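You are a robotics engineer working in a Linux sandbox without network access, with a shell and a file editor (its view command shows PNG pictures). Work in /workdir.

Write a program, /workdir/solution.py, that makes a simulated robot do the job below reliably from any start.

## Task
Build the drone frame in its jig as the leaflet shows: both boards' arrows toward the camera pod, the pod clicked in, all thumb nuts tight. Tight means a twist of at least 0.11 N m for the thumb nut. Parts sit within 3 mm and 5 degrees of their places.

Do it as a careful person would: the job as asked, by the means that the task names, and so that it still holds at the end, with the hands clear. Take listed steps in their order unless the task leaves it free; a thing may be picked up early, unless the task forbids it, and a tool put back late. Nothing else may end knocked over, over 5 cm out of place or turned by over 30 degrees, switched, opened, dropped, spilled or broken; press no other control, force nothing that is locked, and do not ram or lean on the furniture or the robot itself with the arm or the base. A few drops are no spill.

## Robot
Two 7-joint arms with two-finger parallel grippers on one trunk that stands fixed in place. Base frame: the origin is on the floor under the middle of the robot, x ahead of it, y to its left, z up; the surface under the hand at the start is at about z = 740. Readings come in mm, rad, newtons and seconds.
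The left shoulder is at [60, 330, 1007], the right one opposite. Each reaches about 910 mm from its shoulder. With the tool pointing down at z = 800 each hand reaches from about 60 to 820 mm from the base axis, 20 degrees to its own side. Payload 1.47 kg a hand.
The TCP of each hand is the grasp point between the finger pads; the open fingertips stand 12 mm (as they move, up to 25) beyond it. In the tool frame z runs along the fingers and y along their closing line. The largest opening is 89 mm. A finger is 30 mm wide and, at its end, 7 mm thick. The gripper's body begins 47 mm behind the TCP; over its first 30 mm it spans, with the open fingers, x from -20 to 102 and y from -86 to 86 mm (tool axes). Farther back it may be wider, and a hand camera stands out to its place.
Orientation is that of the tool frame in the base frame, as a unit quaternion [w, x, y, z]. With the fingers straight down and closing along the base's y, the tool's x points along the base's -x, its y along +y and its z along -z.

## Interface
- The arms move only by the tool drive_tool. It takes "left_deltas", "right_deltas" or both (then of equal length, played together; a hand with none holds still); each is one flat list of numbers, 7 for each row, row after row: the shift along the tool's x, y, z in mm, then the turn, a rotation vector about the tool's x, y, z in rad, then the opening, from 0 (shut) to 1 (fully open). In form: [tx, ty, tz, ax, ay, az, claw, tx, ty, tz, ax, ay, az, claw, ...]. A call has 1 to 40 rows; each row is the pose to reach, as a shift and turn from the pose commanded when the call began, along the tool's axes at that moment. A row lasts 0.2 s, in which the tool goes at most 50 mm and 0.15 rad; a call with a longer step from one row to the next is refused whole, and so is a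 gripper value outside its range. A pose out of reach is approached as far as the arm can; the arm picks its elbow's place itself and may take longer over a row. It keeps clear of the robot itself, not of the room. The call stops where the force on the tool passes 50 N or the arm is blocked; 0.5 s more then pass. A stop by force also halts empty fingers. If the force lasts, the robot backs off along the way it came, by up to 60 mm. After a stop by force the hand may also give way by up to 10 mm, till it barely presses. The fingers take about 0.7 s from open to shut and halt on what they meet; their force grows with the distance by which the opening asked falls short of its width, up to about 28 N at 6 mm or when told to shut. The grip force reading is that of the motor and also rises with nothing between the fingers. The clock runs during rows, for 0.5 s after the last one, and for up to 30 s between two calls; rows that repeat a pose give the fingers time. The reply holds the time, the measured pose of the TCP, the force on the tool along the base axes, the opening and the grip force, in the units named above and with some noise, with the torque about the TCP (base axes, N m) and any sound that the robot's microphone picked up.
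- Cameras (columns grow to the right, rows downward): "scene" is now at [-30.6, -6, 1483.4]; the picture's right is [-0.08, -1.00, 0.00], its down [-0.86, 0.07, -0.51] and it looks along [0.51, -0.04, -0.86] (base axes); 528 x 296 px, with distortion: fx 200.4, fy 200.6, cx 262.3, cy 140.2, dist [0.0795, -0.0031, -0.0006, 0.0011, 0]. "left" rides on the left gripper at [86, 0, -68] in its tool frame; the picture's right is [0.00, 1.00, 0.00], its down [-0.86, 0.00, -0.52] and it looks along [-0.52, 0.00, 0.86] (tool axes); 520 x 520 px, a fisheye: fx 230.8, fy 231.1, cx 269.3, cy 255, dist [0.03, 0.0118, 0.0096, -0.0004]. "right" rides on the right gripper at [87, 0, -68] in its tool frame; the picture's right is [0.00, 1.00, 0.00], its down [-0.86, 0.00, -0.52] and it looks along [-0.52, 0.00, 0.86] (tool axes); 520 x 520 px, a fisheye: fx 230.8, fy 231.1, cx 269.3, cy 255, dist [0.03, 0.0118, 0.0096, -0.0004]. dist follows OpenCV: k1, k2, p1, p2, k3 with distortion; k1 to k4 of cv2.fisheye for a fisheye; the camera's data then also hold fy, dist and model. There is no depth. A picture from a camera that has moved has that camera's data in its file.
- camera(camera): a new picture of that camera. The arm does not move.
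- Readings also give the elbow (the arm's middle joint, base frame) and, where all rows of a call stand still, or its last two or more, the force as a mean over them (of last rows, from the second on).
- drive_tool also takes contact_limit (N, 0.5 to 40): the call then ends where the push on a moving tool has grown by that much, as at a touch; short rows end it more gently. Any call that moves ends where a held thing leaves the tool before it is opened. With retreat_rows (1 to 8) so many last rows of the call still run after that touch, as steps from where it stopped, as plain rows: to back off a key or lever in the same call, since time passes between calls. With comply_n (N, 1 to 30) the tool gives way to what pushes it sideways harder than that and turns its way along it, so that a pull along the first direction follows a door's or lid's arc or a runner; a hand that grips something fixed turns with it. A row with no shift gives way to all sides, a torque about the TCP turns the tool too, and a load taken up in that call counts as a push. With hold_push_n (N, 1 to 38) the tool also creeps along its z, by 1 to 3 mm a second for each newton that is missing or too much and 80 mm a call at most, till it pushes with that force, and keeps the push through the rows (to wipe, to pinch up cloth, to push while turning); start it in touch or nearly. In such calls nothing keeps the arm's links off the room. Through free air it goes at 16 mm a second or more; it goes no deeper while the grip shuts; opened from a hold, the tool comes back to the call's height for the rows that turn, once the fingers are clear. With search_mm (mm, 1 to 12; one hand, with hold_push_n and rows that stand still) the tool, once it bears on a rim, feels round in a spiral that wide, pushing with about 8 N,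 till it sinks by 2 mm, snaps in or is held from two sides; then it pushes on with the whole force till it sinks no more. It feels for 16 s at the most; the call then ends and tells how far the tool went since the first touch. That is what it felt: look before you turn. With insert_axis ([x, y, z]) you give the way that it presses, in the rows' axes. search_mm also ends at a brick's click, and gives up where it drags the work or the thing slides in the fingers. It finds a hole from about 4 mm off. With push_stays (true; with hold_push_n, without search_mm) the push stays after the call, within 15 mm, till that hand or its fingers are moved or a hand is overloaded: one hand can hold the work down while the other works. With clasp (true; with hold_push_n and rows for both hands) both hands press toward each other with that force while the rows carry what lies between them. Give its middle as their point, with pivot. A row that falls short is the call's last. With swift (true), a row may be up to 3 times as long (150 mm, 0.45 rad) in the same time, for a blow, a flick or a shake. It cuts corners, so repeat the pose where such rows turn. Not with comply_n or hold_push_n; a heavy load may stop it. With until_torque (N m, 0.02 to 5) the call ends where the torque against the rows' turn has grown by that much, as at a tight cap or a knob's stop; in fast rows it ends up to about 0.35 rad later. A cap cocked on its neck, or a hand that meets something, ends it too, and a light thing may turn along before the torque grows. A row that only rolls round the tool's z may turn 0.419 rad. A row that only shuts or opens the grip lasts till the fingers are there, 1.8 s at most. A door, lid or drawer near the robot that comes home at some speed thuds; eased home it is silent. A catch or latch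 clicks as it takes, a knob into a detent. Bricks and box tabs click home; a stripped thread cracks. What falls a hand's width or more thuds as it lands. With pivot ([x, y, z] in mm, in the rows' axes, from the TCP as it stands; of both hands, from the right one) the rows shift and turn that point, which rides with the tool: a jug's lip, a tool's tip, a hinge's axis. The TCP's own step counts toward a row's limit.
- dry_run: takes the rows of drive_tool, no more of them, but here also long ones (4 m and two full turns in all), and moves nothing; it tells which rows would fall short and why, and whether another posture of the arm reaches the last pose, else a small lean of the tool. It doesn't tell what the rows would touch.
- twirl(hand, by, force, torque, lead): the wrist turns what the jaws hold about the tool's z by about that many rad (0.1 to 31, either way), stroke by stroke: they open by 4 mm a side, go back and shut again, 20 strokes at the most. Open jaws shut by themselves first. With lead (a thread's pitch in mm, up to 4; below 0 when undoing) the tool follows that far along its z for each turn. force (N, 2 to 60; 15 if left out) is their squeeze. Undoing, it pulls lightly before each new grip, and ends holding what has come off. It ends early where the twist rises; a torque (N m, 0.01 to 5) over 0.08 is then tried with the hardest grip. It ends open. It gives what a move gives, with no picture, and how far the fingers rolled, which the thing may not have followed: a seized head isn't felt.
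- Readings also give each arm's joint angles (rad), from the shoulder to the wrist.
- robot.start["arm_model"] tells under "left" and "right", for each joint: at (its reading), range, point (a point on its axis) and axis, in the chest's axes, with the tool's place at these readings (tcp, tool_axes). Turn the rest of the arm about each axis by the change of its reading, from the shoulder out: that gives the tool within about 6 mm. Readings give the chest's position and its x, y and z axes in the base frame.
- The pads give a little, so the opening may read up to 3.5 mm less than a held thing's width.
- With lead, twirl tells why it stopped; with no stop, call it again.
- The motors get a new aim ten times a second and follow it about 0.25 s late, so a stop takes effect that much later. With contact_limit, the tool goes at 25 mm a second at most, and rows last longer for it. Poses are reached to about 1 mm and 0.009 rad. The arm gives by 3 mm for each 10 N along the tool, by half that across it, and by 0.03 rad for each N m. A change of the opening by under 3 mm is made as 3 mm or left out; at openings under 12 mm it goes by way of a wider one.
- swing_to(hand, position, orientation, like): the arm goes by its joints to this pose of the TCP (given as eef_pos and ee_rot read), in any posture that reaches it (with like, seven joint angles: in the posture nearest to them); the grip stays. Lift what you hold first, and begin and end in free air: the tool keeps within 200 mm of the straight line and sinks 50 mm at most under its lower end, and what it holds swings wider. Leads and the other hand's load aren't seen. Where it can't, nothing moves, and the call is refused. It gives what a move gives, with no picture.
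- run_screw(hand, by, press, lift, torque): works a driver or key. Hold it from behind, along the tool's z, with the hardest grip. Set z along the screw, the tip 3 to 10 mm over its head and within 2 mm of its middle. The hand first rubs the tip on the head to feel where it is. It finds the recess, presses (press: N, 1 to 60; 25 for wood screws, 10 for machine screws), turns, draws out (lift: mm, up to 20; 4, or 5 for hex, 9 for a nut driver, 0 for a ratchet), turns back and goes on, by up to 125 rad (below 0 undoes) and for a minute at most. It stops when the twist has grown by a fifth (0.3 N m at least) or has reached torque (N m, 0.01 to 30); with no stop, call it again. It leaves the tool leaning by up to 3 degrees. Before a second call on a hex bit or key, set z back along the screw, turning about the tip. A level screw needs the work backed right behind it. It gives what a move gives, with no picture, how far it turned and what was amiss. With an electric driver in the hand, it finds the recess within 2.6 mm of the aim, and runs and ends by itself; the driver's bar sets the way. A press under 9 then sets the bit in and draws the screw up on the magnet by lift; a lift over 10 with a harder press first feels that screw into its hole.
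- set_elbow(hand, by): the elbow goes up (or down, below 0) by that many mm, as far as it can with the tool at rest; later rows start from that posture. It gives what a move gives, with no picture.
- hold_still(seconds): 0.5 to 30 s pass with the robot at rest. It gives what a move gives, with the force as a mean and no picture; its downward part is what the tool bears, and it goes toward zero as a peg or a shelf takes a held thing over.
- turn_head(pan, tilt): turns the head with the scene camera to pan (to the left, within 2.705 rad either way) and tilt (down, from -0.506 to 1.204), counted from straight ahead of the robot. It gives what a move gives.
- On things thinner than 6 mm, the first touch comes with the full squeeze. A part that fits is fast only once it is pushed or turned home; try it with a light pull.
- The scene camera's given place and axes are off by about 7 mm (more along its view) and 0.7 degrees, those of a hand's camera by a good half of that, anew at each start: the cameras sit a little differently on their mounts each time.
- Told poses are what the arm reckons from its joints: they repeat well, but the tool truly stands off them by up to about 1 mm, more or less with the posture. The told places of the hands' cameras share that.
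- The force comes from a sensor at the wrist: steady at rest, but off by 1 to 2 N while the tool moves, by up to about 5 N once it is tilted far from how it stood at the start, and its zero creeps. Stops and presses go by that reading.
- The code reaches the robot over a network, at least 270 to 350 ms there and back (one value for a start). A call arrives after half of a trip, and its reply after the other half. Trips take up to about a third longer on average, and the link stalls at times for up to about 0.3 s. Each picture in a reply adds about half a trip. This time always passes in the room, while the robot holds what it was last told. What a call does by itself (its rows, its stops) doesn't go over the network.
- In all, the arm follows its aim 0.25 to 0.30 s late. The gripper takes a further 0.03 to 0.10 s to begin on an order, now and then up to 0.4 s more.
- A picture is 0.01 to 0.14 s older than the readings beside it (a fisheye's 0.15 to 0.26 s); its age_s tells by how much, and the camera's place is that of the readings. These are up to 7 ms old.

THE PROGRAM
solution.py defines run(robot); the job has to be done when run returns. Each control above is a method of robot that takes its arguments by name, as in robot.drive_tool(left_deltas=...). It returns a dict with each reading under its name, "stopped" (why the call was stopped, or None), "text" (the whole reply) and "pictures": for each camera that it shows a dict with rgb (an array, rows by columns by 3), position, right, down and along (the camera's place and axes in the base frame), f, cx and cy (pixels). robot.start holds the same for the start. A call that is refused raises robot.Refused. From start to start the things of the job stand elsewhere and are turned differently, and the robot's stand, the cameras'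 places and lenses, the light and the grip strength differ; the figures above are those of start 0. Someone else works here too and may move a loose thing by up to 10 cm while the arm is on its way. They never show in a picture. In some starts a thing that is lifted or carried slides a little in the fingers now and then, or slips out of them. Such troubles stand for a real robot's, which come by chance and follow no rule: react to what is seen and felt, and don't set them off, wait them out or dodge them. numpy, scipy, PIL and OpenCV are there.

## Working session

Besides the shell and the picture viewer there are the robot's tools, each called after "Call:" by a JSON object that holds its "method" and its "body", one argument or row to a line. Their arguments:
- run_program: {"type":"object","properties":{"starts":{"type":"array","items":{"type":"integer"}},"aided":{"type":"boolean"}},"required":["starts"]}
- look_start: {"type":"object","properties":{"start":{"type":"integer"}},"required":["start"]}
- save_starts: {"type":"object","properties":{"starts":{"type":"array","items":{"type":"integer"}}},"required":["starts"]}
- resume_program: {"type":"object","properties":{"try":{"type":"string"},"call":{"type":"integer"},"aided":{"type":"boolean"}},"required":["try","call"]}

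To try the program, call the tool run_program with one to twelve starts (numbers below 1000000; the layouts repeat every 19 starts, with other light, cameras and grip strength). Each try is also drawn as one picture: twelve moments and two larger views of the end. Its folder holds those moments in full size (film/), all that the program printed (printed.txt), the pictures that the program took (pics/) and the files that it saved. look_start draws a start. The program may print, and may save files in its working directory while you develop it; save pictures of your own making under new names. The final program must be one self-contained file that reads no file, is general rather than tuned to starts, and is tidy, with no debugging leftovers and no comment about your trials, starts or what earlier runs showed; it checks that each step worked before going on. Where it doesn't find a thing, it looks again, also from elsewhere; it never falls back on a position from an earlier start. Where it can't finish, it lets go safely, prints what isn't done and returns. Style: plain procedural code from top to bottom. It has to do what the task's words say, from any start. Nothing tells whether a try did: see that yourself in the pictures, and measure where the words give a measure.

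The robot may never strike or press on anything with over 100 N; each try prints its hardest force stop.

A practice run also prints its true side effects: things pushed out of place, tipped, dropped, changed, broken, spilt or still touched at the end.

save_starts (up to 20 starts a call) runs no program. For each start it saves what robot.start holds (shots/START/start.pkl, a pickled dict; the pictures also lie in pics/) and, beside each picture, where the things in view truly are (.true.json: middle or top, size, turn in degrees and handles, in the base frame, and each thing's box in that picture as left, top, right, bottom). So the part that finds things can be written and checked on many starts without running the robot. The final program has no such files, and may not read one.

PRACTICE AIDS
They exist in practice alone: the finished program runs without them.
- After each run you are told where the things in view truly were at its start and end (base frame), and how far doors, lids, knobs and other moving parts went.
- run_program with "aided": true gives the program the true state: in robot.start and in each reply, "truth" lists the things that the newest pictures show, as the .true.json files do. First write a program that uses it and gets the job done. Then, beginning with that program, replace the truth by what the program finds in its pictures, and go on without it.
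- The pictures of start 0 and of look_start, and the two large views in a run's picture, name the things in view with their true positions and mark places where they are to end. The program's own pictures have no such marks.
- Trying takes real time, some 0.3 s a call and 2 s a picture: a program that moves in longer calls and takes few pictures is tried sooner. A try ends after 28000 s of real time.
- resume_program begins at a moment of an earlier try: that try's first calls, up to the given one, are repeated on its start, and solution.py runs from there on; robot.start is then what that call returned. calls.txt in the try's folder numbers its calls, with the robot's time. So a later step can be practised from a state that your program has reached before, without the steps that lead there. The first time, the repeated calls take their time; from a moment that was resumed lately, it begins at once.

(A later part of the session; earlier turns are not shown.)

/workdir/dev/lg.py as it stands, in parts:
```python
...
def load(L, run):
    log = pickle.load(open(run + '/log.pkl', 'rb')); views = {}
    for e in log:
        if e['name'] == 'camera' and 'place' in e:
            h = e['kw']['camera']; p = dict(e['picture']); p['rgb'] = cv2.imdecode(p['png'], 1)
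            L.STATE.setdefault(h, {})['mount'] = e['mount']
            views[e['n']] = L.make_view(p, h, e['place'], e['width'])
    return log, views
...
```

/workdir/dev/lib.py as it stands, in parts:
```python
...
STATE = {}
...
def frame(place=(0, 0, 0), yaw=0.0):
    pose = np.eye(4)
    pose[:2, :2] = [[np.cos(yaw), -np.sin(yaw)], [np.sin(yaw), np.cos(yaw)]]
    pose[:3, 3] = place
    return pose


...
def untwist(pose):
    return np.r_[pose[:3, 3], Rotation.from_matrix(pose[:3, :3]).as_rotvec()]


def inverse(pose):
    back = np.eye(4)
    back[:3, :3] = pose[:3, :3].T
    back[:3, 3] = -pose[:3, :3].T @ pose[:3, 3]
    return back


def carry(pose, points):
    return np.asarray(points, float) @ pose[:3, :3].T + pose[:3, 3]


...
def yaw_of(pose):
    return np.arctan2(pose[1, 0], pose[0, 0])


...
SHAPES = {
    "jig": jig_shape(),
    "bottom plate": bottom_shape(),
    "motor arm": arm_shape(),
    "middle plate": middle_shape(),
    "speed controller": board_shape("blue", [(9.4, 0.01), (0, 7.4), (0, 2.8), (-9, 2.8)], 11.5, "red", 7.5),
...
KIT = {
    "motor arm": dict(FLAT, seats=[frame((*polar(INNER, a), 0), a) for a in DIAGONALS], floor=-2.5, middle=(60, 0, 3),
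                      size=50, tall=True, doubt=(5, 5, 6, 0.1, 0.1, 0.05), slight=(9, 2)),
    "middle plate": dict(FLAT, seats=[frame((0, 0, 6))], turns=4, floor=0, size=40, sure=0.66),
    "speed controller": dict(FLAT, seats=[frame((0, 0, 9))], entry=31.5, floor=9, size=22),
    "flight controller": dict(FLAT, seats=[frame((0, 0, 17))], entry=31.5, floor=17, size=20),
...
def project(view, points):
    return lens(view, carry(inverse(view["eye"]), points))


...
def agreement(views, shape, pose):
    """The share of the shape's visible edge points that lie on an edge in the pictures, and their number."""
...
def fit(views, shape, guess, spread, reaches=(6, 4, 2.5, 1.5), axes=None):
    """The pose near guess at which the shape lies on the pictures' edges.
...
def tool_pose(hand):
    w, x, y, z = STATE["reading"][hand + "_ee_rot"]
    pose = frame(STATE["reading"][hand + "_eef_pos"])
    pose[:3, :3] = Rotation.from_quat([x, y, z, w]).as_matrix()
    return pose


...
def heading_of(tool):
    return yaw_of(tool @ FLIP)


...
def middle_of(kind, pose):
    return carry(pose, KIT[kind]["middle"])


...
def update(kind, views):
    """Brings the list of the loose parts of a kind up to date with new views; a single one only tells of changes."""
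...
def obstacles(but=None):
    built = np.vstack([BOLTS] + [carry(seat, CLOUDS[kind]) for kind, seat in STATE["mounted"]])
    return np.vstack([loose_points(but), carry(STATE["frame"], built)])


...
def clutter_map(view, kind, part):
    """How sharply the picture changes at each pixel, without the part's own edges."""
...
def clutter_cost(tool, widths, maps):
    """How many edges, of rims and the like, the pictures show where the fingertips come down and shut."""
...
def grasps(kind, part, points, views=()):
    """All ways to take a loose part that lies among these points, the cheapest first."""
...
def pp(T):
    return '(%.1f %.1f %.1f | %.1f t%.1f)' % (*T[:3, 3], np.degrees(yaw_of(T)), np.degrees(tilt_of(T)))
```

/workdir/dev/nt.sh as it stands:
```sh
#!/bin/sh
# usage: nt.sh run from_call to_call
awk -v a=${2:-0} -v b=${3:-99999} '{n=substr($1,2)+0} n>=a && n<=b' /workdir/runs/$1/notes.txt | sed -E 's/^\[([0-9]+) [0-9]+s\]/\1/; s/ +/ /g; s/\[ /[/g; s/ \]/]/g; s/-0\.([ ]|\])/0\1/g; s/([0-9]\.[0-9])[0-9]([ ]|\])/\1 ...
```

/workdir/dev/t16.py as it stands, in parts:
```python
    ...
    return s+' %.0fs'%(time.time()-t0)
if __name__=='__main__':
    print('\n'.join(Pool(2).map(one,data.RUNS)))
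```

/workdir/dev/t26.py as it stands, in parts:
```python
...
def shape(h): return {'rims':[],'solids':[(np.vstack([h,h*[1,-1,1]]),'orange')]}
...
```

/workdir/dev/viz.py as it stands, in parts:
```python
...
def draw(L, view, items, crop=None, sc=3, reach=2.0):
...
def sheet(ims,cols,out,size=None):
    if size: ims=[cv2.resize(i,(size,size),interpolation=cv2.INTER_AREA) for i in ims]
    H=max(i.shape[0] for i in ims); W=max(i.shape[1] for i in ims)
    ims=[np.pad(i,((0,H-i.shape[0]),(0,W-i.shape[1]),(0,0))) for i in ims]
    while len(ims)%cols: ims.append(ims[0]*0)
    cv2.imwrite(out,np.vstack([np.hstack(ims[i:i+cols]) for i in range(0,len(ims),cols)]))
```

```bash
cd /workdir/dev && export OMP_NUM_THREADS=1 OPENBLAS_NUM_THREADS=1 && cat > t35.py <<'E'
import lib as L, lg, numpy as np, sys, viz
top=L.SHAPES['top plate']
def lifted(shape,pose):
    return {'rims':[dict(r,point=L.carry(pose,r['point']),way=r['way']@pose[:3,:3].T) for r in shape['rims']],'solids':[(L.carry(pose,c),t) for c,t in shape['solids']]}
TOP=lifted({'rims':top['rims'][:1],'solids':[]},L.frame((0,0,37)))
for run in sys.argv[1:]:
    log,views=lg.load(L,'/workdir/runs/'+run); print(run)
    puts=[e for e in log if e.get('what')=='put']; jig=puts[0]['jig']; cams=[e for e in log if e['name']=='camera']
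    cur=[0]*4; ims=[]
    n0=[e['n'] for e in puts if e['plan']['kind']=='top plate'][-1]
    F=puts[-1]['frame']
    for c in cams:
        if c['n']<n0 or c['stack'][1] not in ('seated','reach_nut','straighten_arm'): continue
        v=views[c['n']]; s=''; 
        F=L.fit([v],TOP,F,(2,2,0,0,0,.03),(6,4,2.5,1.5)); a=L.agreement([v],TOP,F); P=[(TOP,F)]
        for i in range(4):
            seat=F@L.KIT['motor arm']['seats'][i]@L.frame((12.7,0,0))
            p=L.fit([v],L.SHAPES['motor arm'],seat@L.frame(yaw=cur[i])@L.frame((-12.7,0,0)),(.6,.4,0,0,0,.04),(6,4,2.5,1.5),seat); sh,cnt=L.agreement([v],L.SHAPES['motor arm'],p)
            P.append(('motor arm',p))
            if sh>.3 and cnt>60:
                cur[i]=L.yaw_of(L.inverse(seat)@p); d=L.inverse(F@L.KIT['motor arm']['seats'][i])@p
                s+=' | %4.1f° %4.1f'%(np.degrees(cur[i]),L.carry(d,[113,0,0])[1])
            else: s+=' | '+' '*10
        print(c['n'],c['stack'][1][:6],v['hand'][0],s,L.untwist(L.inverse(jig)@F)[[0,1,5]]*[1,1,57.3],'%.2f %d'%a)
        ims.append(viz.draw(L,v,P,sc=2)[200:900,100:940])
    print('jig',lg.pp(jig),'frame',lg.pp(puts[-1]['frame']),'last',lg.pp(F))
    viz.sheet([ims[0],ims[9],ims[-5],ims[-1]],2,'/workdir/tmp/a_%s.png'%run[-2:])
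E
python3 t35.py 021_start46 021_start47
```

```text
021_start46
359 seated l  |  0.7°  1.8 |  1.8°  3.1 | -1.1° -1.6 |  0.8°  1.2 [ 0.89 -1.3  -0.27] 0.79 225
381 seated l  |  1.5°  2.7 |  1.2°  2.6 | -0.9° -1.3 |  0.1°  0.4 [ 1.66 -1.24 -0.26] 0.69 225
407 seated r  |  1.1°  1.8 |  1.0°  1.6 | -1.3° -2.1 | -0.1° -0.1 [ 1.41 -1.24 -0.05] 0.60 225
429 seated r  |  1.1°  2.0 |  1.4°  2.4 | -1.2° -1.6 |  0.4°  0.9 [ 0.13 -1.17 -0.4 ] 0.56 208
451 seated r  | -0.4° -0.9 |  0.2° -0.1 | -1.5° -2.8 | -0.8° -1.6 [-0.5  -1.41  0.43] 0.56 205
454 reach_ r  |  0.8°  1.0 |  0.2°  1.1 | -0.0°  0.1 |            [-0.67 -0.99 -0.37] 0.74 155
476 reach_ r  |  3.3°  5.8 |  2.8°  5.0 | -2.1° -3.6 |  1.2°  1.9 [-1.19 -1.73 -0.19] 0.72 225
499 reach_ l  |  2.4°  4.5 |  2.3°  4.0 | -1.4° -2.5 |  0.8°  1.2 [-1.89 -1.71  0.27] 0.76 207
521 reach_ l  |  2.7°  4.9 |  2.1°  3.5 |            |  1.2°  2.1 [-2.21 -2.19  0.09] 0.74 118
543 straig l  |  3.1°  5.7 |  2.9°  5.1 |            |  0.8°  1.3 [-1.74 -1.62 -0.03] 0.68 132
551 straig l  |  3.0°  5.4 |  2.9°  5.1 |            |  0.7°  1.1 [-1.28 -0.3  -0.95] 0.72 133
561 straig l  |  3.2°  5.7 |  2.9°  5.0 | -1.9° -3.2 |            [-1.15 -0.4  -1.05] 0.66 180
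569 straig l  |  3.3°  5.9 |  3.0°  5.2 | -1.9° -3.1 |            [-0.45 -0.06 -1.32] 0.62 182
572 straig l  |            |  3.8°  6.6 | -1.6° -2.7 | -0.8° -1.8 [-0.21  2.01 -0.92] 0.64 86
580 straig l  |            |  3.0°  5.4 | -1.7° -2.7 | -1.7° -3.3 [0.96 1.48 0.94] 0.60 88
583 straig l  |  3.2°  5.6 |            | -2.1° -3.5 |  0.4°  0.7 [ 1.03 -0.86  0.49] 0.71 136
591 straig l  |  3.1°  5.4 |            | -2.0° -3.5 |  0.3°  0.5 [ 0.23 -1.08 -0.26] 0.69 137
594 reach_ l  |  3.0°  5.4 |  2.8°  5.0 | -2.0° -3.5 |  0.9°  1.3 [ 0.35 -1.5  -0.37] 0.77 224
613 reach_ l  |  2.4°  4.5 |  2.0°  3.1 |            |  1.4°  2.4 [-0.53 -1.95 -0.3 ] 0.75 121
632 reach_ l  |  2.2°  3.9 |  2.2°  3.9 | -0.8° -1.5 |  0.8°  1.3 [ 0.21 -0.75 -0.67] 0.77 213
656 reach_ l  |  3.5°  6.1 |  2.7°  4.9 |            |  1.3°  2.0 [ 0.82 -0.62 -1.36] 0.67 206
jig (530.0 49.8 751.9 | 90.0 t0.0) frame (531.0 48.9 751.9 | 90.0 t0.0) last (530.7 50.6 751.9 | 88.7 t0.0)
021_start47
394 seated l  | -0.9° -1.5 |  1.4°  2.1 | -1.0° -1.5 | -1.9° -3.2 [ 1.4  -0.59  1.07] 0.69 225
419 seated r  |  1.0°  1.4 |  1.6°  2.4 | -0.7° -1.0 | -1.1° -1.9 [ 0.85 -1.54  0.48] 0.72 225
441 seated r  |  1.1°  2.0 |  2.0°  3.3 | -0.6° -0.6 | -0.4° -0.9 [ 0.46 -1.53  0.19] 0.66 204
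463 seated r  |  0.1° -0.0 |  1.5°  2.2 | -0.7° -1.0 | -2.0° -3.6 [ 0.26 -1.58  0.53] 0.66 194
485 seated r  |  1.4°  2.1 |  1.8°  2.7 |  0.2°  0.9 | -0.2° -0.3 [-0.58 -1.28  0.04] 0.63 225
488 reach_ r  |  1.2°  1.4 |  1.0°  2.4 |            | -1.1° -2.1 [-0.42 -1.35  0.24] 0.70 175
502 reach_ r  |  2.1°  3.7 |  0.9°  1.7 | -0.9° -1.3 | -0.4° -0.7 [ 0.36 -2.62  0.46] 0.70 225
520 reach_ r  |  1.0°  1.4 |  1.2°  2.3 | -0.3° -0.3 | -0.8° -1.6 [-0.28 -1.94  0.5 ] 0.66 225
542 reach_ r  |  4.0°  6.7 |  1.5°  2.8 |  0.1°  0.2 |  0.4°  0.7 [ 0.36 -3.28 -0.2 ] 0.63 204
564 straig r  |  3.2°  5.8 |  3.0°  5.2 | -0.3° -0.5 | -0.2° -0.3 [ 0.7  -2.43  0.02] 0.71 144
572 straig r  |  3.0°  5.3 |  3.1°  5.3 | -2.1° -3.8 | -0.1° -0.2 [ 1.09 -1.04 -1.06] 0.71 147
582 straig r  |  2.6°  4.7 |  3.2°  5.2 |  0.8°  1.5 |            [ 0.75 -1.84 -0.98] 0.63 187
590 straig r  |  2.7°  4.8 |  2.0°  3.1 |  1.0°  1.7 | -0.4° -0.3 [ 0.73 -1.66 -1.03] 0.68 189
593 straig r  |            |  2.1°  3.2 |  0.9°  1.4 | -0.0° -0.1 [ 0.96 -1.72 -0.96] 0.70 188
601 straig r  |            |  2.0°  3.0 | -0.3° -0.7 | -0.0°  0.1 [ 0.88 -1.75 -0.95] 0.71 189
604 straig r  |  2.9°  5.0 |            | -0.5° -1.1 | -0.5° -1.1 [ 0.39 -0.41 -0.73] 0.66 90
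607 reach_ r  |  2.9°  4.9 |  2.0°  3.3 | -0.4° -0.4 |  0.0°  0.1 [ 1.14 -1.63 -1.11] 0.69 225
633 reach_ r  |  3.6°  6.1 |  1.8°  3.4 |  0.1°  0.3 |  0.2°  0.4 [ 1.08 -1.53 -1.38] 0.59 204
653 reach_ r  |  2.6°  4.8 |  1.9°  3.1 | -0.4° -0.5 | -0.2° -0.4 [ 1.11 -1.86 -1.1 ] 0.71 225
670 reach_ r  |  2.5°  4.3 |  1.7°  3.3 |            | -0.8° -1.5 [ 1.2  -1.57 -0.77] 0.64 178
jig (529.3 -50.2 752.7 | 89.9 t0.0) frame (530.5 -51.8 752.7 | 89.7 t0.0) last (530.8 -49.1 752.7 | 89.2 t0.0)
```

View /workdir/tmp/a_46.png

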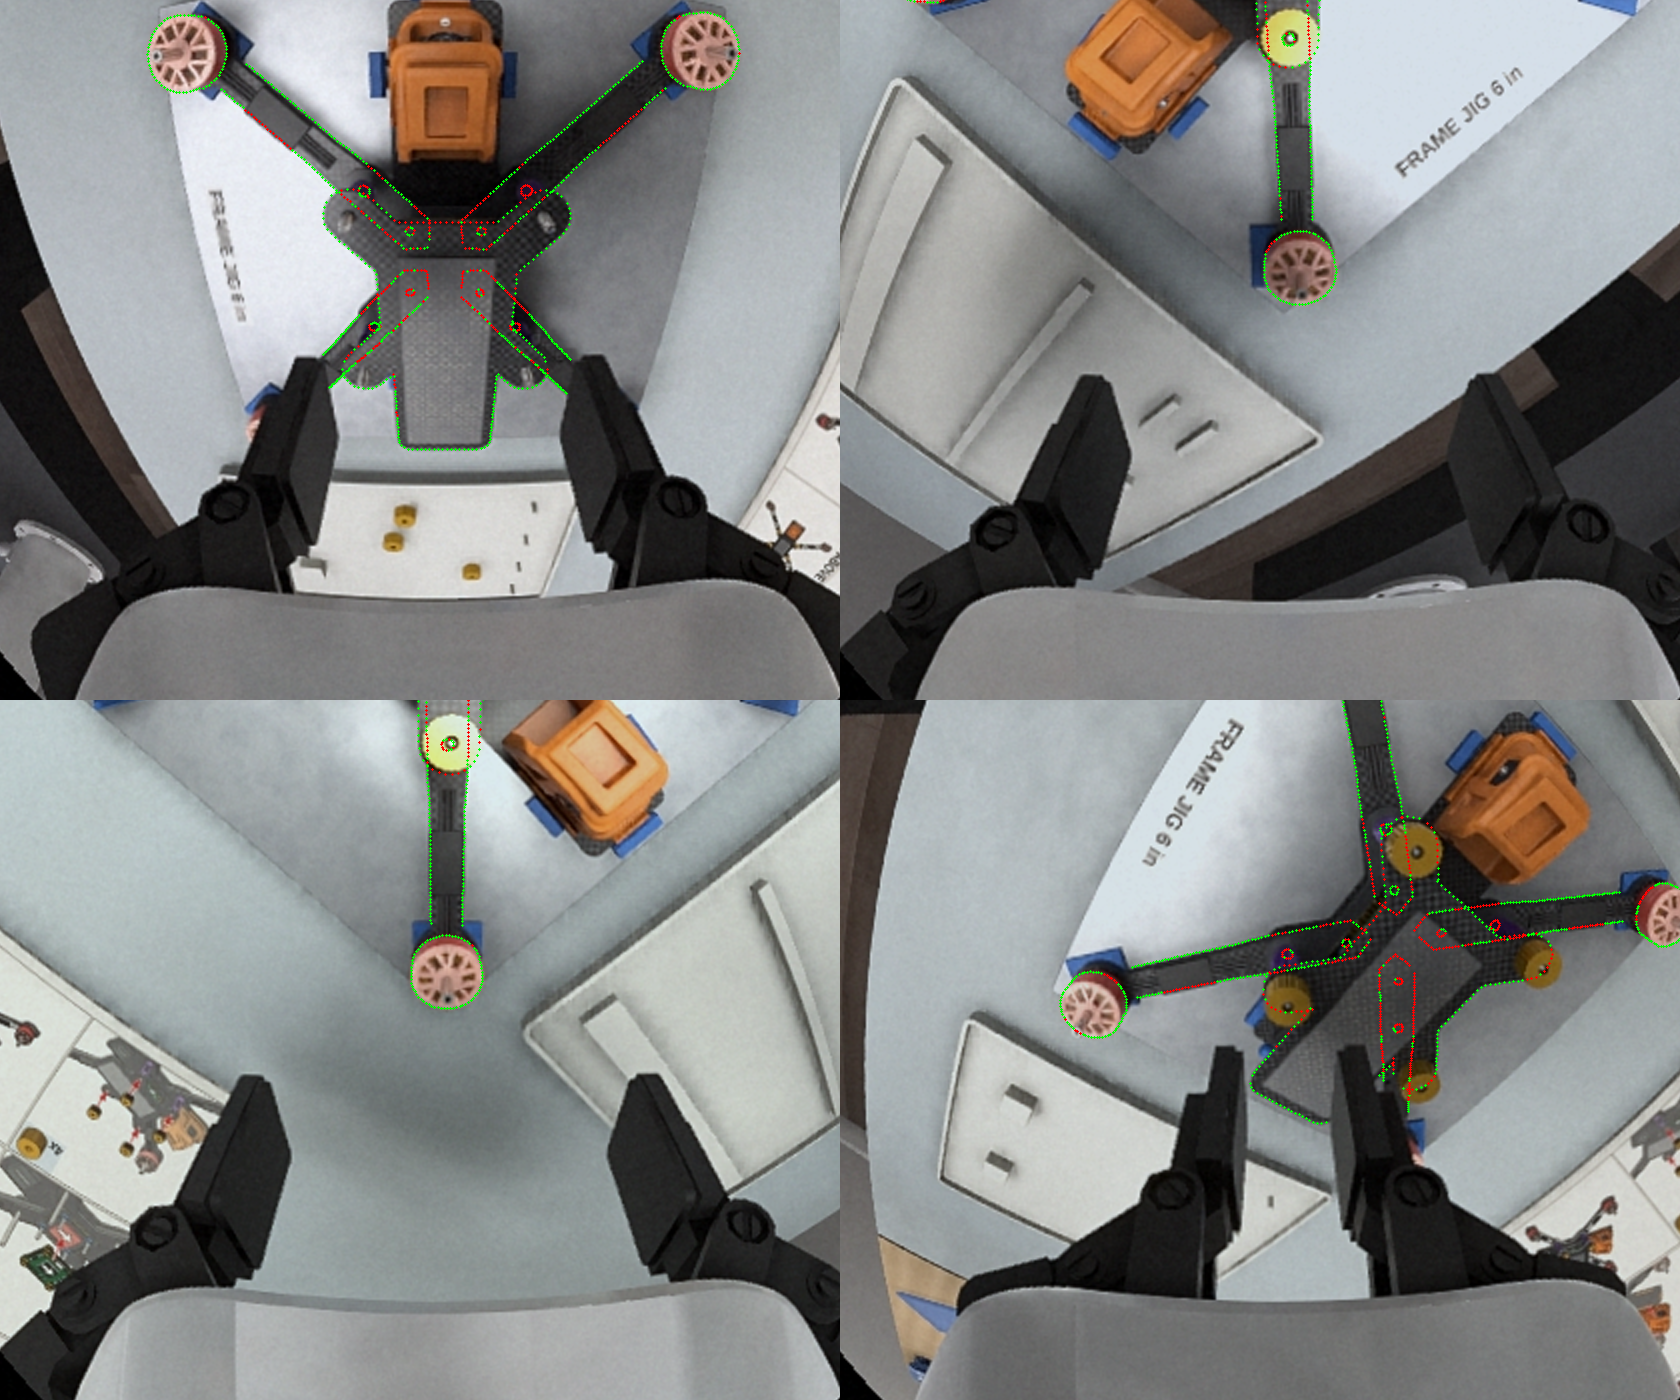

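```bash
cd /workdir && sh dev/nt.sh 021_start47 278 420 130; echo; sh dev/nt.sh 021_start45 120 182 150;  sh dev/nt.sh 021_start45 470 545 130
```

```text
280 take spacer right (616.7 -263.4 746.1 | 60.0 t0.0) x 0 yaw 0 lean 0 cost 0.7 
283 seen (616.8 -263.5 745.9 | 60.0 t0.0) 0.9 55 0.86
286 shut 10.8 [-0.3 -0.8 0.] tips 12.02
290 in hand [-0.0 0.2 0.1 -0.0 -0.0 0] 0.9 g 27.6
290 frame [1.2 -1.3 -0.4] (0.5 138)
293 in hand [0.0 0.2 0.1 0.0 0 0.] 1.0 g 27.9
295 down [0.3 0.6 34.7] [-0.9 -1.2 1.5] T
296 search [-0.5 -0.6 -4.2] [-0.2 -0.9 0.4] stopped in row 4 (right hand): it sank and bears again, or is held from two sides; the
300 frame [1.0 -0.7 0.1] (0.6 116)
300 seated [-0.1 -0.3 -0.3 0.0 0. 0] 0.58
303 take spacer right (650.1 -421.6 740.6 | 90.0 t0.0) x 0 yaw 0 lean 0 cost 0.7 
306 seen (650.3 -421.2 739.8 | 90.0 t0.0) 0.9 55 0.89
309 shut 10.8 [-0.1 -0.7 0.2] tips 15.81
313 in hand [0.0 0.0 -0.5 0.0 0.1 0.] 0.9 g 28.1
313 frame [1.4 -1.1 0.0] (0.6 172)
316 in hand [0.0 0.1 -0.4 0.0 0.0 0] 0.9 g 27.8
318 down [0.9 0.6 36.5] [0. -0.6 0.] T
319 search [-2. -3.6 -1.4] [1.3 0.3 0.6] stopped in row 4 (right hand): it sank and bears again, or is held from two sides; the co
323 frame [-0.2 -1.2 -0.1] (0.6 154)
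323 seated [0.4 -0.1 4.3 0 0.0 0] 0.76
326 frame [-0.0 -1.1 -0.7] (0.3 188)
326 seated [1.3 -0.1 3.0 0.0 0.2 0] 0.7
329 take spacer right (730.1 -322.9 739.7 | 75.0 t0.0) x 0 yaw 0 lean 0 cost 0.5 
332 seen (730.2 -322.9 740.2 | 75.0 t0.0) 0.8 55 0.86
335 shut 10.5 [-0.3 -0.7 0.2] tips 15.64
339 in hand [-0.2 0.1 -1.5 0.0 -0.1 0.] 0.9 g 28.0
339 frame [-0.5 -0.6 -0.2] (0.4 118)
342 in hand [-0.2 0.2 -1.6 -0.0 -0.1 0.] 0.9 g 27.9
344 down [0.0 -0.5 -0.1] [-0.3 -0.7 0.3] 
348 frame [-0.4 -0.6 -0.2] (0.6 122)
348 seated [0.0 0.3 -0.0 -0.1 -0.0 0] 0.73
351 take spacer right (726.9 -173.9 741.6 | -30.0 t0.0) x 0 yaw 0 lean 0 cost 0.8 
354 seen (727.0 -172.7 740.1 | -30.0 t0.0) 0.9 55 0.92
357 shut 10.8 [-0.3 -0.7 0.7] tips 16.56
361 in hand [-0.1 0.1 -0.7 -0.0 -0.1 0] 1.0 g 27.6
361 frame [-1.1 -0.9 -0.5] (0.5 83)
364 in hand [-0.0 0.1 -0.8 -0.0 -0.0 0.] 1.0 g 27.9
366 down [0.1 0.0 -0.1] [-0.2 -0.7 0.] 
370 frame [-1.5 -0.9 -0.5] (0.5 69)
370 seated [0.2 0.0 2.2 -0.0 0 0] 0.58
374 take top plate left (398.4 296.7 753.4 | 90.1 t0.0) x 0 yaw 0 lean 0 cost 7.3 
377 seen (398.5 297.1 753.6 | 90.3 t0.0) 0.7 281 0.9
380 shut 56.1 [0. 0. 0.] tips -4.86
384 in hand [-0.2 0.0 0.0 -0.1 0.5 0.6] 0.7 g 27.2
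384 frame [-1.5 -0.9 -0.5] (0.0 0)
387 in hand [-0.1 0.0 -0.0 -0.1 0.4 0.5] 0.7 g 27.3
389 down [-0.3 -0.1 11.7] [-0.7 1.5 -0.4] T
390 search [-0.0 3.2 0.6] [1.1 -3.9 5.3] None
394 frame [-1.6 -1.2 -0.0] (0.4 54)
394 seated [1.4 0.5 2.2 -0.0 0.4 1.3] 0.6
395 not arrived left (389.8 499.9 967.1 | -21.8 t0.0) (393.8 502.9 969.1 | -22.1 t0.6) [-0.3 -0.3 -0.1 2.3 -0.0 1.1 -0.8]
399 take thumb nut right (520.4 -236.2 745.1 | -165.0 t0.0) x 0 yaw 0 lean 0 cost 2.7 
402 seen (520.8 -235.9 746.0 | -165.0 t0.0) 1.0 54 0.82
405 shut 15.6 [-0.3 -0.8 -0.2] tips 1.83
409 in hand [-0.0 0.1 0.0 0. 0 0.] 0.9 g 27.7
409 frame [-1.3 -1.4 0.5] (0.5 62)
412 in hand [-0.0 0.1 0.3 0. 0.1 0] 0.9 g 27.8
414 down [-0.1 1.1 3.4] [-0.3 0.7 1.2] 
415 search [0.9 1.9 0.4] [-0.6 -0.5 0.6] stopped in row 4 (right hand): it sank and bears again, or is held from two sides; the co
419 frame [-1.0 -0.4 0.2] (0.4 44)
419 seated [0.4 -1.2 2.7 0.1 0.0 0] 0.86

120 in hand [0.2 0.0 -0.1 0.1 -0.9 -0.0] 0.9 g 27.3
122 down [0.1 0.1 1.1] [0.6 -1.1 1.8] 
126 frame [1.7 -0.6 -0.2] (0.8 160)
126 seated [0.7 -0.3 2.5 0.1 0.0 -0.0] 0.75
129 take motor arm left (556.3 469.8 751.1 | -102.3 t3.0) x 72 yaw 180 lean 0 cost 6.3 
132 seen (555.9 469.6 751.6 | -102.2 t3.2) 0.9 236 0.75
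134 touched, tips 7.2 [-0.6 0.1 0.9] feel 0.0
134 NOT TAKEN (540.6 398.0 779.5 | -102.3 t3.4) stopped in row 7 (left hand): the force on the tool changed by as much as was asked; the commanded pos
138 take motor arm left (556.3 469.8 751.1 | -102.3 t3.0) x 46 yaw 180 lean 0 cost 7.3 
141 seen (555.8 469.3 751.9 | -102.3 t2.8) 0.9 241 0.86
143 touched, tips 5.0 [-0.7 -0.3 0.9] feel 0.0
143 NOT TAKEN (546.6 423.6 779.4 | -102.2 t3.0) stopped in row 7 (left hand): the force on the tool changed by as much as was asked; the commanded pos
147 take motor arm left (556.3 469.8 751.1 | -102.3 t3.0) x 60 yaw 180 lean 0 cost 6.7 
150 seen (555.6 469.4 751.5 | -102.1 t3.0) 0.9 239 0.86
152 touched, tips 6.4 [-0.9 0.1 1.2] feel 0.0
152 NOT TAKEN (543.6 409.6 779.5 | -102.2 t2.9) stopped in row 7 (left hand): the force on the tool changed by as much as was asked; the commanded pos
156 take motor arm left (556.3 469.8 751.1 | -102.3 t3.0) x 80 yaw 180 lean 0 cost 7.5 
159 seen (555.9 469.8 751.0 | -102.2 t3.3) 0.8 235 0.85
161 touched, tips 7.6 [-0.7 -0.2 0.8] feel 0.0
161 NOT TAKEN (538.2 390.6 778.8 | -102.2 t3.0) stopped in row 7 (left hand): the force on the tool changed by as much as was asked; the commanded pos
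165 changed motor arm (479.0 84.1 770.7 | 148.9 t11.2) -> ['(556.3 469.8 751.1 | -102.3 t3.0)']
168 take motor arm left (556.3 469.8 751.1 | -102.3 t3.0) x 72 yaw 0 lean 0 cost 11.1 
171 seen (556.1 469.6 751.4 | -102.2 t3.4) 0.7 231 0.85
173 touched, tips 7.6 [-1.3 0.2 1.] feel 0.0
173 NOT TAKEN (540.6 398.9 779.5 | 77.9 t2.9) stopped in row 7 (left hand): the force on the tool changed by as much as was asked; the commanded pose 
177 take motor arm left (556.3 469.8 751.1 | -102.3 t3.0) x 113.4 yaw 270 lean 0 cost 11.0 rest
180 seen (555.7 469.9 751.8 | -102.1 t3.4) 0.7 244 0.94
473 frame [0.5 -1.6 -0.1] (0.7 42)
473 seated [-0.1 0.4 2.7 -0.0 0.0 0] 0.97
476 take thumb nut right (437.4 -258.8 745.9 | 45.0 t0.0) x 0 yaw 0 lean 0 cost 0.6 
479 seen (437.5 -258.8 745.8 | 45.0 t0.0) 1.0 54 1.0
482 shut 14.8 [0.4 0.7 0.5] tips 1.36
486 in hand [0.1 -0.0 -0.0 0 -0.0 0] 1.0 g 26.6
486 frame [1.0 -1.7 0.4] (0.7 48)
489 in hand [0.0 -0.0 0.0 0 0. 0] 1.0 g 26.9
491 down [-0.1 0.0 1.5] [-1. -1.1 3.9] 
495 frame [1.1 -1.3 0.4] (0.9 29)
495 seated [-0.1 -0.2 1.5 0.0 0.0 0] 0.98
498 take thumb nut right (427.3 -122.6 746.2 | 180.0 t0.0) x 0 yaw 0 lean 0 cost 3.2 
501 seen (427.5 -122.6 746.1 | 180.0 t0.0) 1.0 54 1.0
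504 shut 17.2 [-0.7 1.2 1.] tips 2.15
508 in hand [0.6 -0.0 3.7 -0.0 0.3 0.] 0.8 g 26.8
508 frame [0.9 -0.9 0.7] (0.8 27)
511 in hand [0.7 -0.0 3.5 -0.0 -0.2 0.] 0.9 g 27.0
513 down [0.3 0.5 2.5] [-1.7 -1.3 6.1] 
514 search [-1.8 -2.8 1.5] [1.4 1.6 0.7] stopped in row 4 (right hand): it sank and bears again, or is held from two sides; the co
518 frame [0.8 -1.2 0.7] (0.4 15)
518 seated [-0.3 1.1 -0.0 -0.1 -0.0 0] 0.85
521 take thumb nut right (436.2 -334.6 740.6 | 30.0 t0.0) x 0 yaw 0 lean 0 cost 0.6 
524 seen (436.3 -334.4 740.5 | 30.0 t0.0) 1.0 54 1.0
527 shut 15.6 [0.3 0.5 0.4] tips 1.46
531 in hand [0.2 -0.0 -0.0 0. 0.0 0.] 0.7 g 27.3
531 frame [0.6 0.3 0.4] (0.6 13)
534 in hand [0.2 -0.0 -0.2 0. -0.0 0] 1.0 g 26.6
536 down [0.3 0.2 4.2] [-0.8 -1.3 4.6] 
537 search [1.3 1.7 0.8] [-0.8 -1. 1.7] stopped in row 4 (right hand): it sank and bears again, or is held from two sides; the com
541 frame [0.6 0.3 0.4] (0.0 0)
541 seated [-0.2 -0.9 2.7 0.0 -0.0 0.] 0.97
544 nut right [2.7 0.8 0.] (0.9 54)
```

```bash
cd /workdir/dev && export OMP_NUM_THREADS=1 OPENBLAS_NUM_THREADS=1 && cat > t36.py <<'E'
import lib as L, lg, numpy as np, sys, viz, cv2
log,views=lg.load(L,'/workdir/runs/'+sys.argv[1])
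ims=[np.clip(views[int(n)]['rgb'],0,255).astype(np.uint8)[:,:,::-1] for n in sys.argv[2:]]
viz.sheet([cv2.resize(i[60:440,70:450],None,fx=1.6,fy=1.6,interpolation=cv2.INTER_CUBIC) for i in ims],3,'/workdir/tmp/a.png')
E
python3 t36.py 021_start45 129 132 165 503 508 511 2>&1 | tail -1; grep -n "camera" ../runs/021_start45/calls.txt | sed -n 30,48p | cut -c1-60
```

```text
KeyError: 503
110:110 200.1 s camera
117:117 212.3 s camera
120:120 215.9 s camera
126:126 227.1 s camera
129:129 232.8 s camera
132:132 237.2 s camera
138:138 246.4 s camera
141:141 250.7 s camera
147:147 259.8 s camera
150:150 264.2 s camera
156:156 273.3 s camera
159:159 277.7 s camera
165:165 288.3 s camera
168:168 293.9 s camera
171:171 298.2 s camera
177:177 307.2 s camera
180:180 315.4 s camera
187:187 328.8 s camera
194:194 343.0 s camera
```

```bash
cd /workdir/dev && export OMP_NUM_THREADS=1 OPENBLAS_NUM_THREADS=1 && python3 t36.py 021_start45 129 132 165 501 508 511; sh nt.sh 021_start45 177 215 130
```

```text
177 take motor arm left (556.3 469.8 751.1 | -102.3 t3.0) x 113.4 yaw 270 lean 0 cost 11.0 rest
180 seen (555.7 469.9 751.8 | -102.1 t3.4) 0.7 244 0.94
183 shut 28.8 [-0.6 -0.2 0.3] tips 8.89
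187 in hand [-0.3 -0.2 -0.4 -0.5 0.0 0.0] 0.7 g 24.1
187 frame [0.9 -1.0 -0.0] (1.0 86)
194 take motor arm left (293.1 -9.3 739.7 | 75.2 t0.0) x 72 yaw 0 lean 0 cost 3.2 
197 seen (293.0 -9.6 739.1 | 75.0 t0.0) 0.8 229 0.9
199 touched, tips 1.4 [-0.8 0. 0.9] feel 2.5
201 shut 13.6 [-0.4 -0.3 0.6] tips 1.46
205 in hand [-0.1 -0.0 0.2 -0.6 0.2 -0.0] 0.8 g 27.0
205 frame [1.0 -1.1 0.0] (0.8 330)
208 in hand [-0.2 0.0 0.1 -0.2 0.3 -0.0] 0.7 g 26.8
210 down [-0.2 -0.4 0.0] [-0.7 -0.1 0.9] 
214 frame [0.6 -0.9 0.0] (0.8 365)
214 seated [-0.2 0.2 -1.1 -0.0 -0.0 0.1] 0.76
```

View /workdir/tmp/a.png

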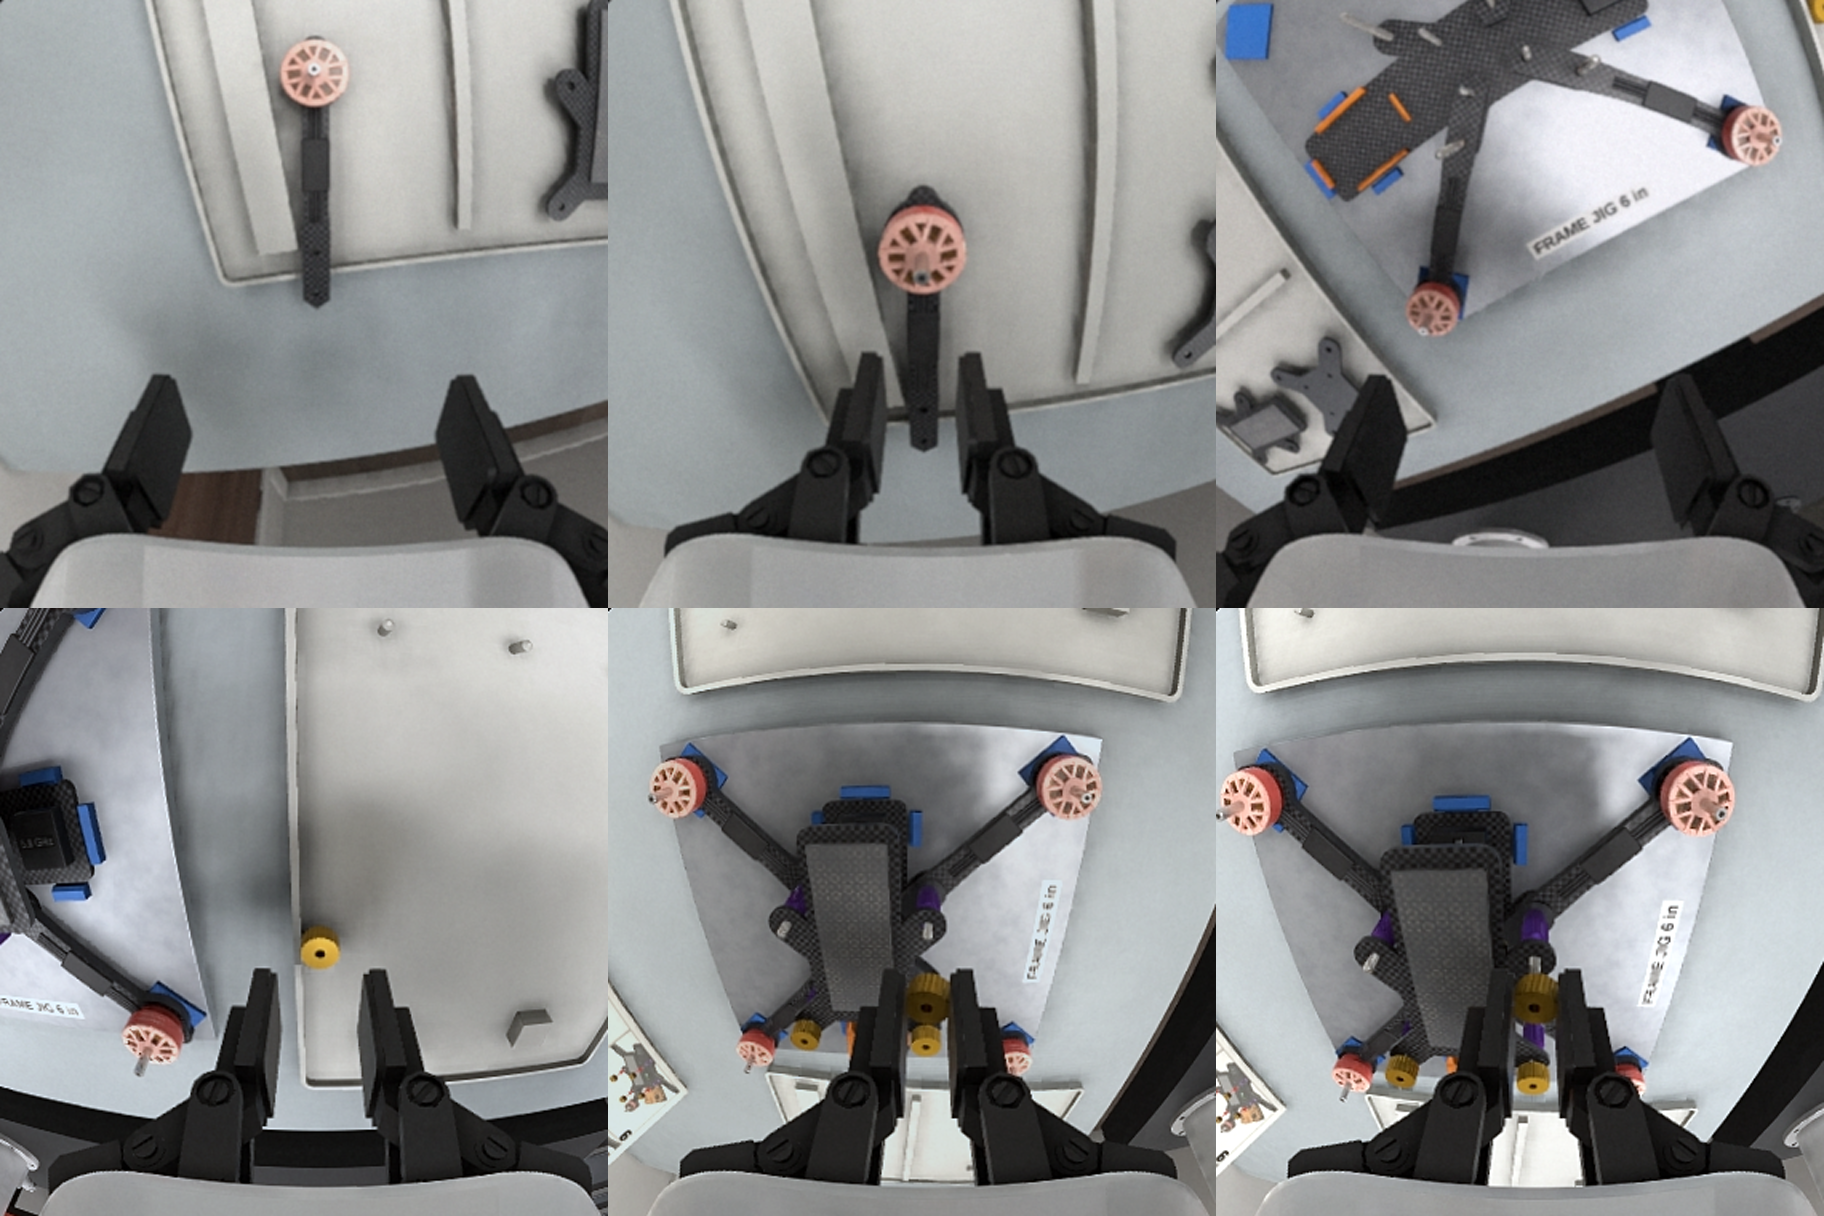

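```bash
cd /workdir/dev && export OMP_NUM_THREADS=1 OPENBLAS_NUM_THREADS=1 && cat ../runs/019*/notes.txt ../runs/02*/notes.txt | awk '$3=="take"{k=$4" "$5; x=$0; sub(/.* x /,"",x); split(x,a," "); xx=a[1]} $3=="shut" && $6!~/^\[/ && /tips/{w[k" "xx]=w[k" "xx]" "$4} END{for(i in w) print i":"w[i]}' | sort | cut -c1-260
cat > t37.py <<'E'
import lib as L, lg, numpy as np, sys, viz, cv2, pickle
def setup(run,n):
    log,views=lg.load(L,'/workdir/runs/'+run)
    st=[e for e in log if e.get('what') in('end','built')][0]['state']
    L.STATE.update(st); L.STATE['failed']=[]; L.STATE['loose']={k:[] for k in L.KIT}
    L.STATE['reading']=[e for e in log if e['name']=='camera' and e['n']<=n][-1]['reply']
    e=[e for e in log if e.get('what')=='seen' and e['n']>=n][0]
    for h in L.HANDS: L.STATE[h]['parked']=h!=e['plan']['hand']; L.STATE[h]['aim']=L.tool_pose(h)
    vn=sorted(k for k in views if k<e['n'])[-1]
    return e,views[vn]
if __name__=='__main__':
  ims=[]
  for run,n in (('021_start45',132),('021_start45',501)):
    e,v=setup(run,n); kind=e['kind']; part=e['plan']['loose']
    c=L.clutter_map(v,kind,part); maps=[(v,c)]
    for w in L.grasps(kind,part,L.obstacles(part),[v])[:8]:
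        print(w['hand'],w['grip']['x'],round(w['grip']['yaw']/L.DEG),round(w['grip']['lean']/L.DEG),round(L.heading_of(w['tool'])/L.DEG),'%.1f'%w['cost'],'%.1f'%L.clutter_cost(w['tool'],w['grip']['widths'],maps))
    p=L.project(v,L.middle_of(kind,part)).astype(int)
    for im in (np.clip(v['rgb'],0,255).astype(np.uint8)[:,:,::-1],np.repeat((c*42).astype(np.uint8)[:,:,None],3,2)):
        ims.append(cv2.resize(im[p[1]-100:p[1]+100,p[0]-100:p[0]+100],None,fx=2.2,fy=2.2))
  viz.sheet(ims,4,'/workdir/tmp/a.png')
E
python3 t37.py
```

```text
camera pod -3: 32.8 33.3 32.8 32.8 32.8 32.7 32.9 32.8 32.8 32.9 32.7 32.8
flight controller 0: 38.0 38.0 38.0 37.6 38.1 37.4 37.6 38.0 37.5 38.1
middle plate 0: 56.0 56.0 56.0 56.0 56.1 56.1 55.9 55.9 56.0 0.0 0.0 0.0 55.9 56.1 55.9 56.2 56.0 56.0 56.1 56.1
motor arm 113.43: 28.7 28.3 28.9 28.3 28.9 28.9 28.8
motor arm 14: 15.1
motor arm 46: 14.5 14.4
motor arm 72: 13.6 13.6 13.6 13.6 13.5 13.5 13.5 13.5 14.0 13.5 13.5 13.5 13.6 13.6 13.6 13.6 13.6 13.6 13.6 13.6 13.5 13.5 13.5 13.7 13.7 13.7 13.7 13.7 13.7 13.7 13.6 13.6 13.6 13.6 13.7 13.7 13.7 13.7 13.5 13.5 13.5 13.5 14.1 13.6 13.6 13.6
spacer left 0: 10.8
spacer left 8: 10.8
spacer right -8: 11.2 10.9 10.9
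spacer right 0: 10.8 10.4 11.2 11.2 10.9 11.2 10.9 10.9 10.6 11.1 11.1 11.1 11.1 10.9 10.9 10.9 11.3 10.8 10.8 10.8 10.8 11.2 10.4 11.2 10.8 10.8 10.8 10.5 10.8 10.3 10.8 10.8
spacer right 8: 11.2 10.9
speed controller 0: 41.2 40.9 40.8 41.2 40.9 41.2 41.2 41.1 41.3 41.2 41.2 40.8 41.1
thumb nut -9: 14.8 15.6 15.5 14.9 15.5 15.5 15.2 14.4 15.6
thumb nut 0: 15.5 15.5 14.8 14.8 14.8 14.8 17.2 15.6 15.2 15.6 14.8 15.6 15.6 15.6 15.6 14.7
thumb nut 9: 15.2 14.9 15.6
top plate 0: 56.0 56.4 56.1 55.9 56.2 56.0 56.0 56.1 56.1Traceback (most recent call last):
  File "/workdir/dev/t37.py", line 14, in <module>
    e,v=setup(run,n); kind=e['kind']; part=e['plan']['loose']
        ~~~~~^^^^^^^
  File "/workdir/dev/t37.py", line 8, in setup
    for h in L.HANDS: L.STATE[h]['parked']=h!=e['plan']['hand']; L.STATE[h]['aim']=L.tool_pose(h)
                                                                                   ~~~~~~~~~~~^^^
  File "/workdir/dev/lib.py", line 526, in tool_pose
    w, x, y, z = STATE["reading"][hand + "_ee_rot"]
                 ~~~~~~~~~~~~~~~~^^^^^^^^^^^^^^^^^^
KeyError: 'left_ee_rot'
```

View /workdir/tmp/a.png

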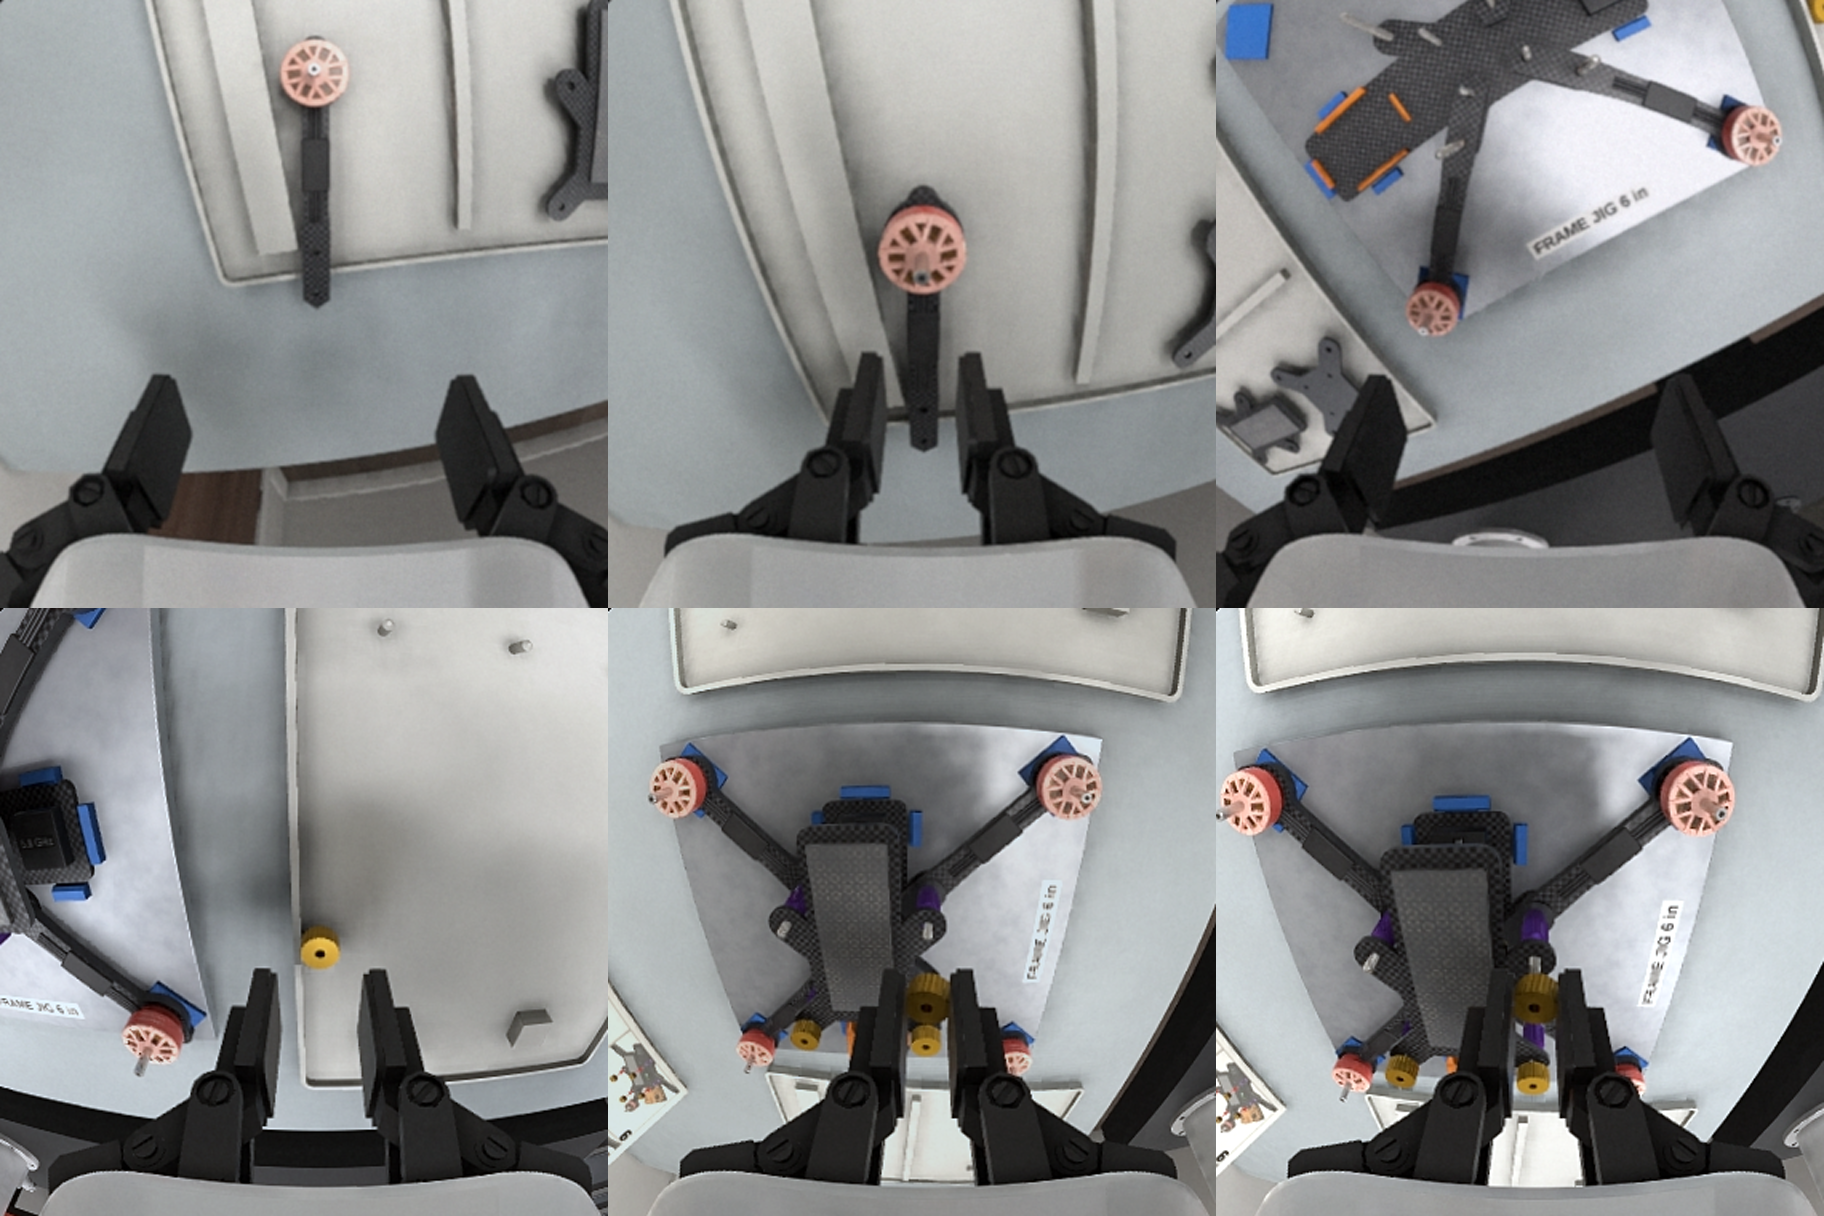

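```bash
cd /workdir/dev && export OMP_NUM_THREADS=1 OPENBLAS_NUM_THREADS=1 && sed -i "s/e\['name'\]=='camera' and e\['n'\]<=n/e['name']=='hold_still' and e['n']<=n/" t37.py && python3 t37.py && echo ok
```

```text
left 113.43 270 0 168 3.3 2.7
left 113.43 270 6 168 3.7 2.6
left 113.43 270 -6 167 3.7 2.7
left 113.43 270 11 168 4.6 2.6
left 113.43 270 -11 167 4.7 2.7
left 113.43 150 0 48 4.7 4.6
left 113.43 300 0 -162 4.7 4.2
left 113.43 180 0 78 4.7 4.7
right 0 0 0 180 3.0 3.0
right 9 0 0 165 3.1 2.0
right -9 0 0 -165 3.2 2.0
right 0 0 -6 180 3.4 3.0
right 0 0 6 180 3.4 3.0
right 9 0 6 165 3.5 2.0
right 9 0 -6 165 3.6 2.0
right -9 0 -6 -165 3.6 2.0
ok
```

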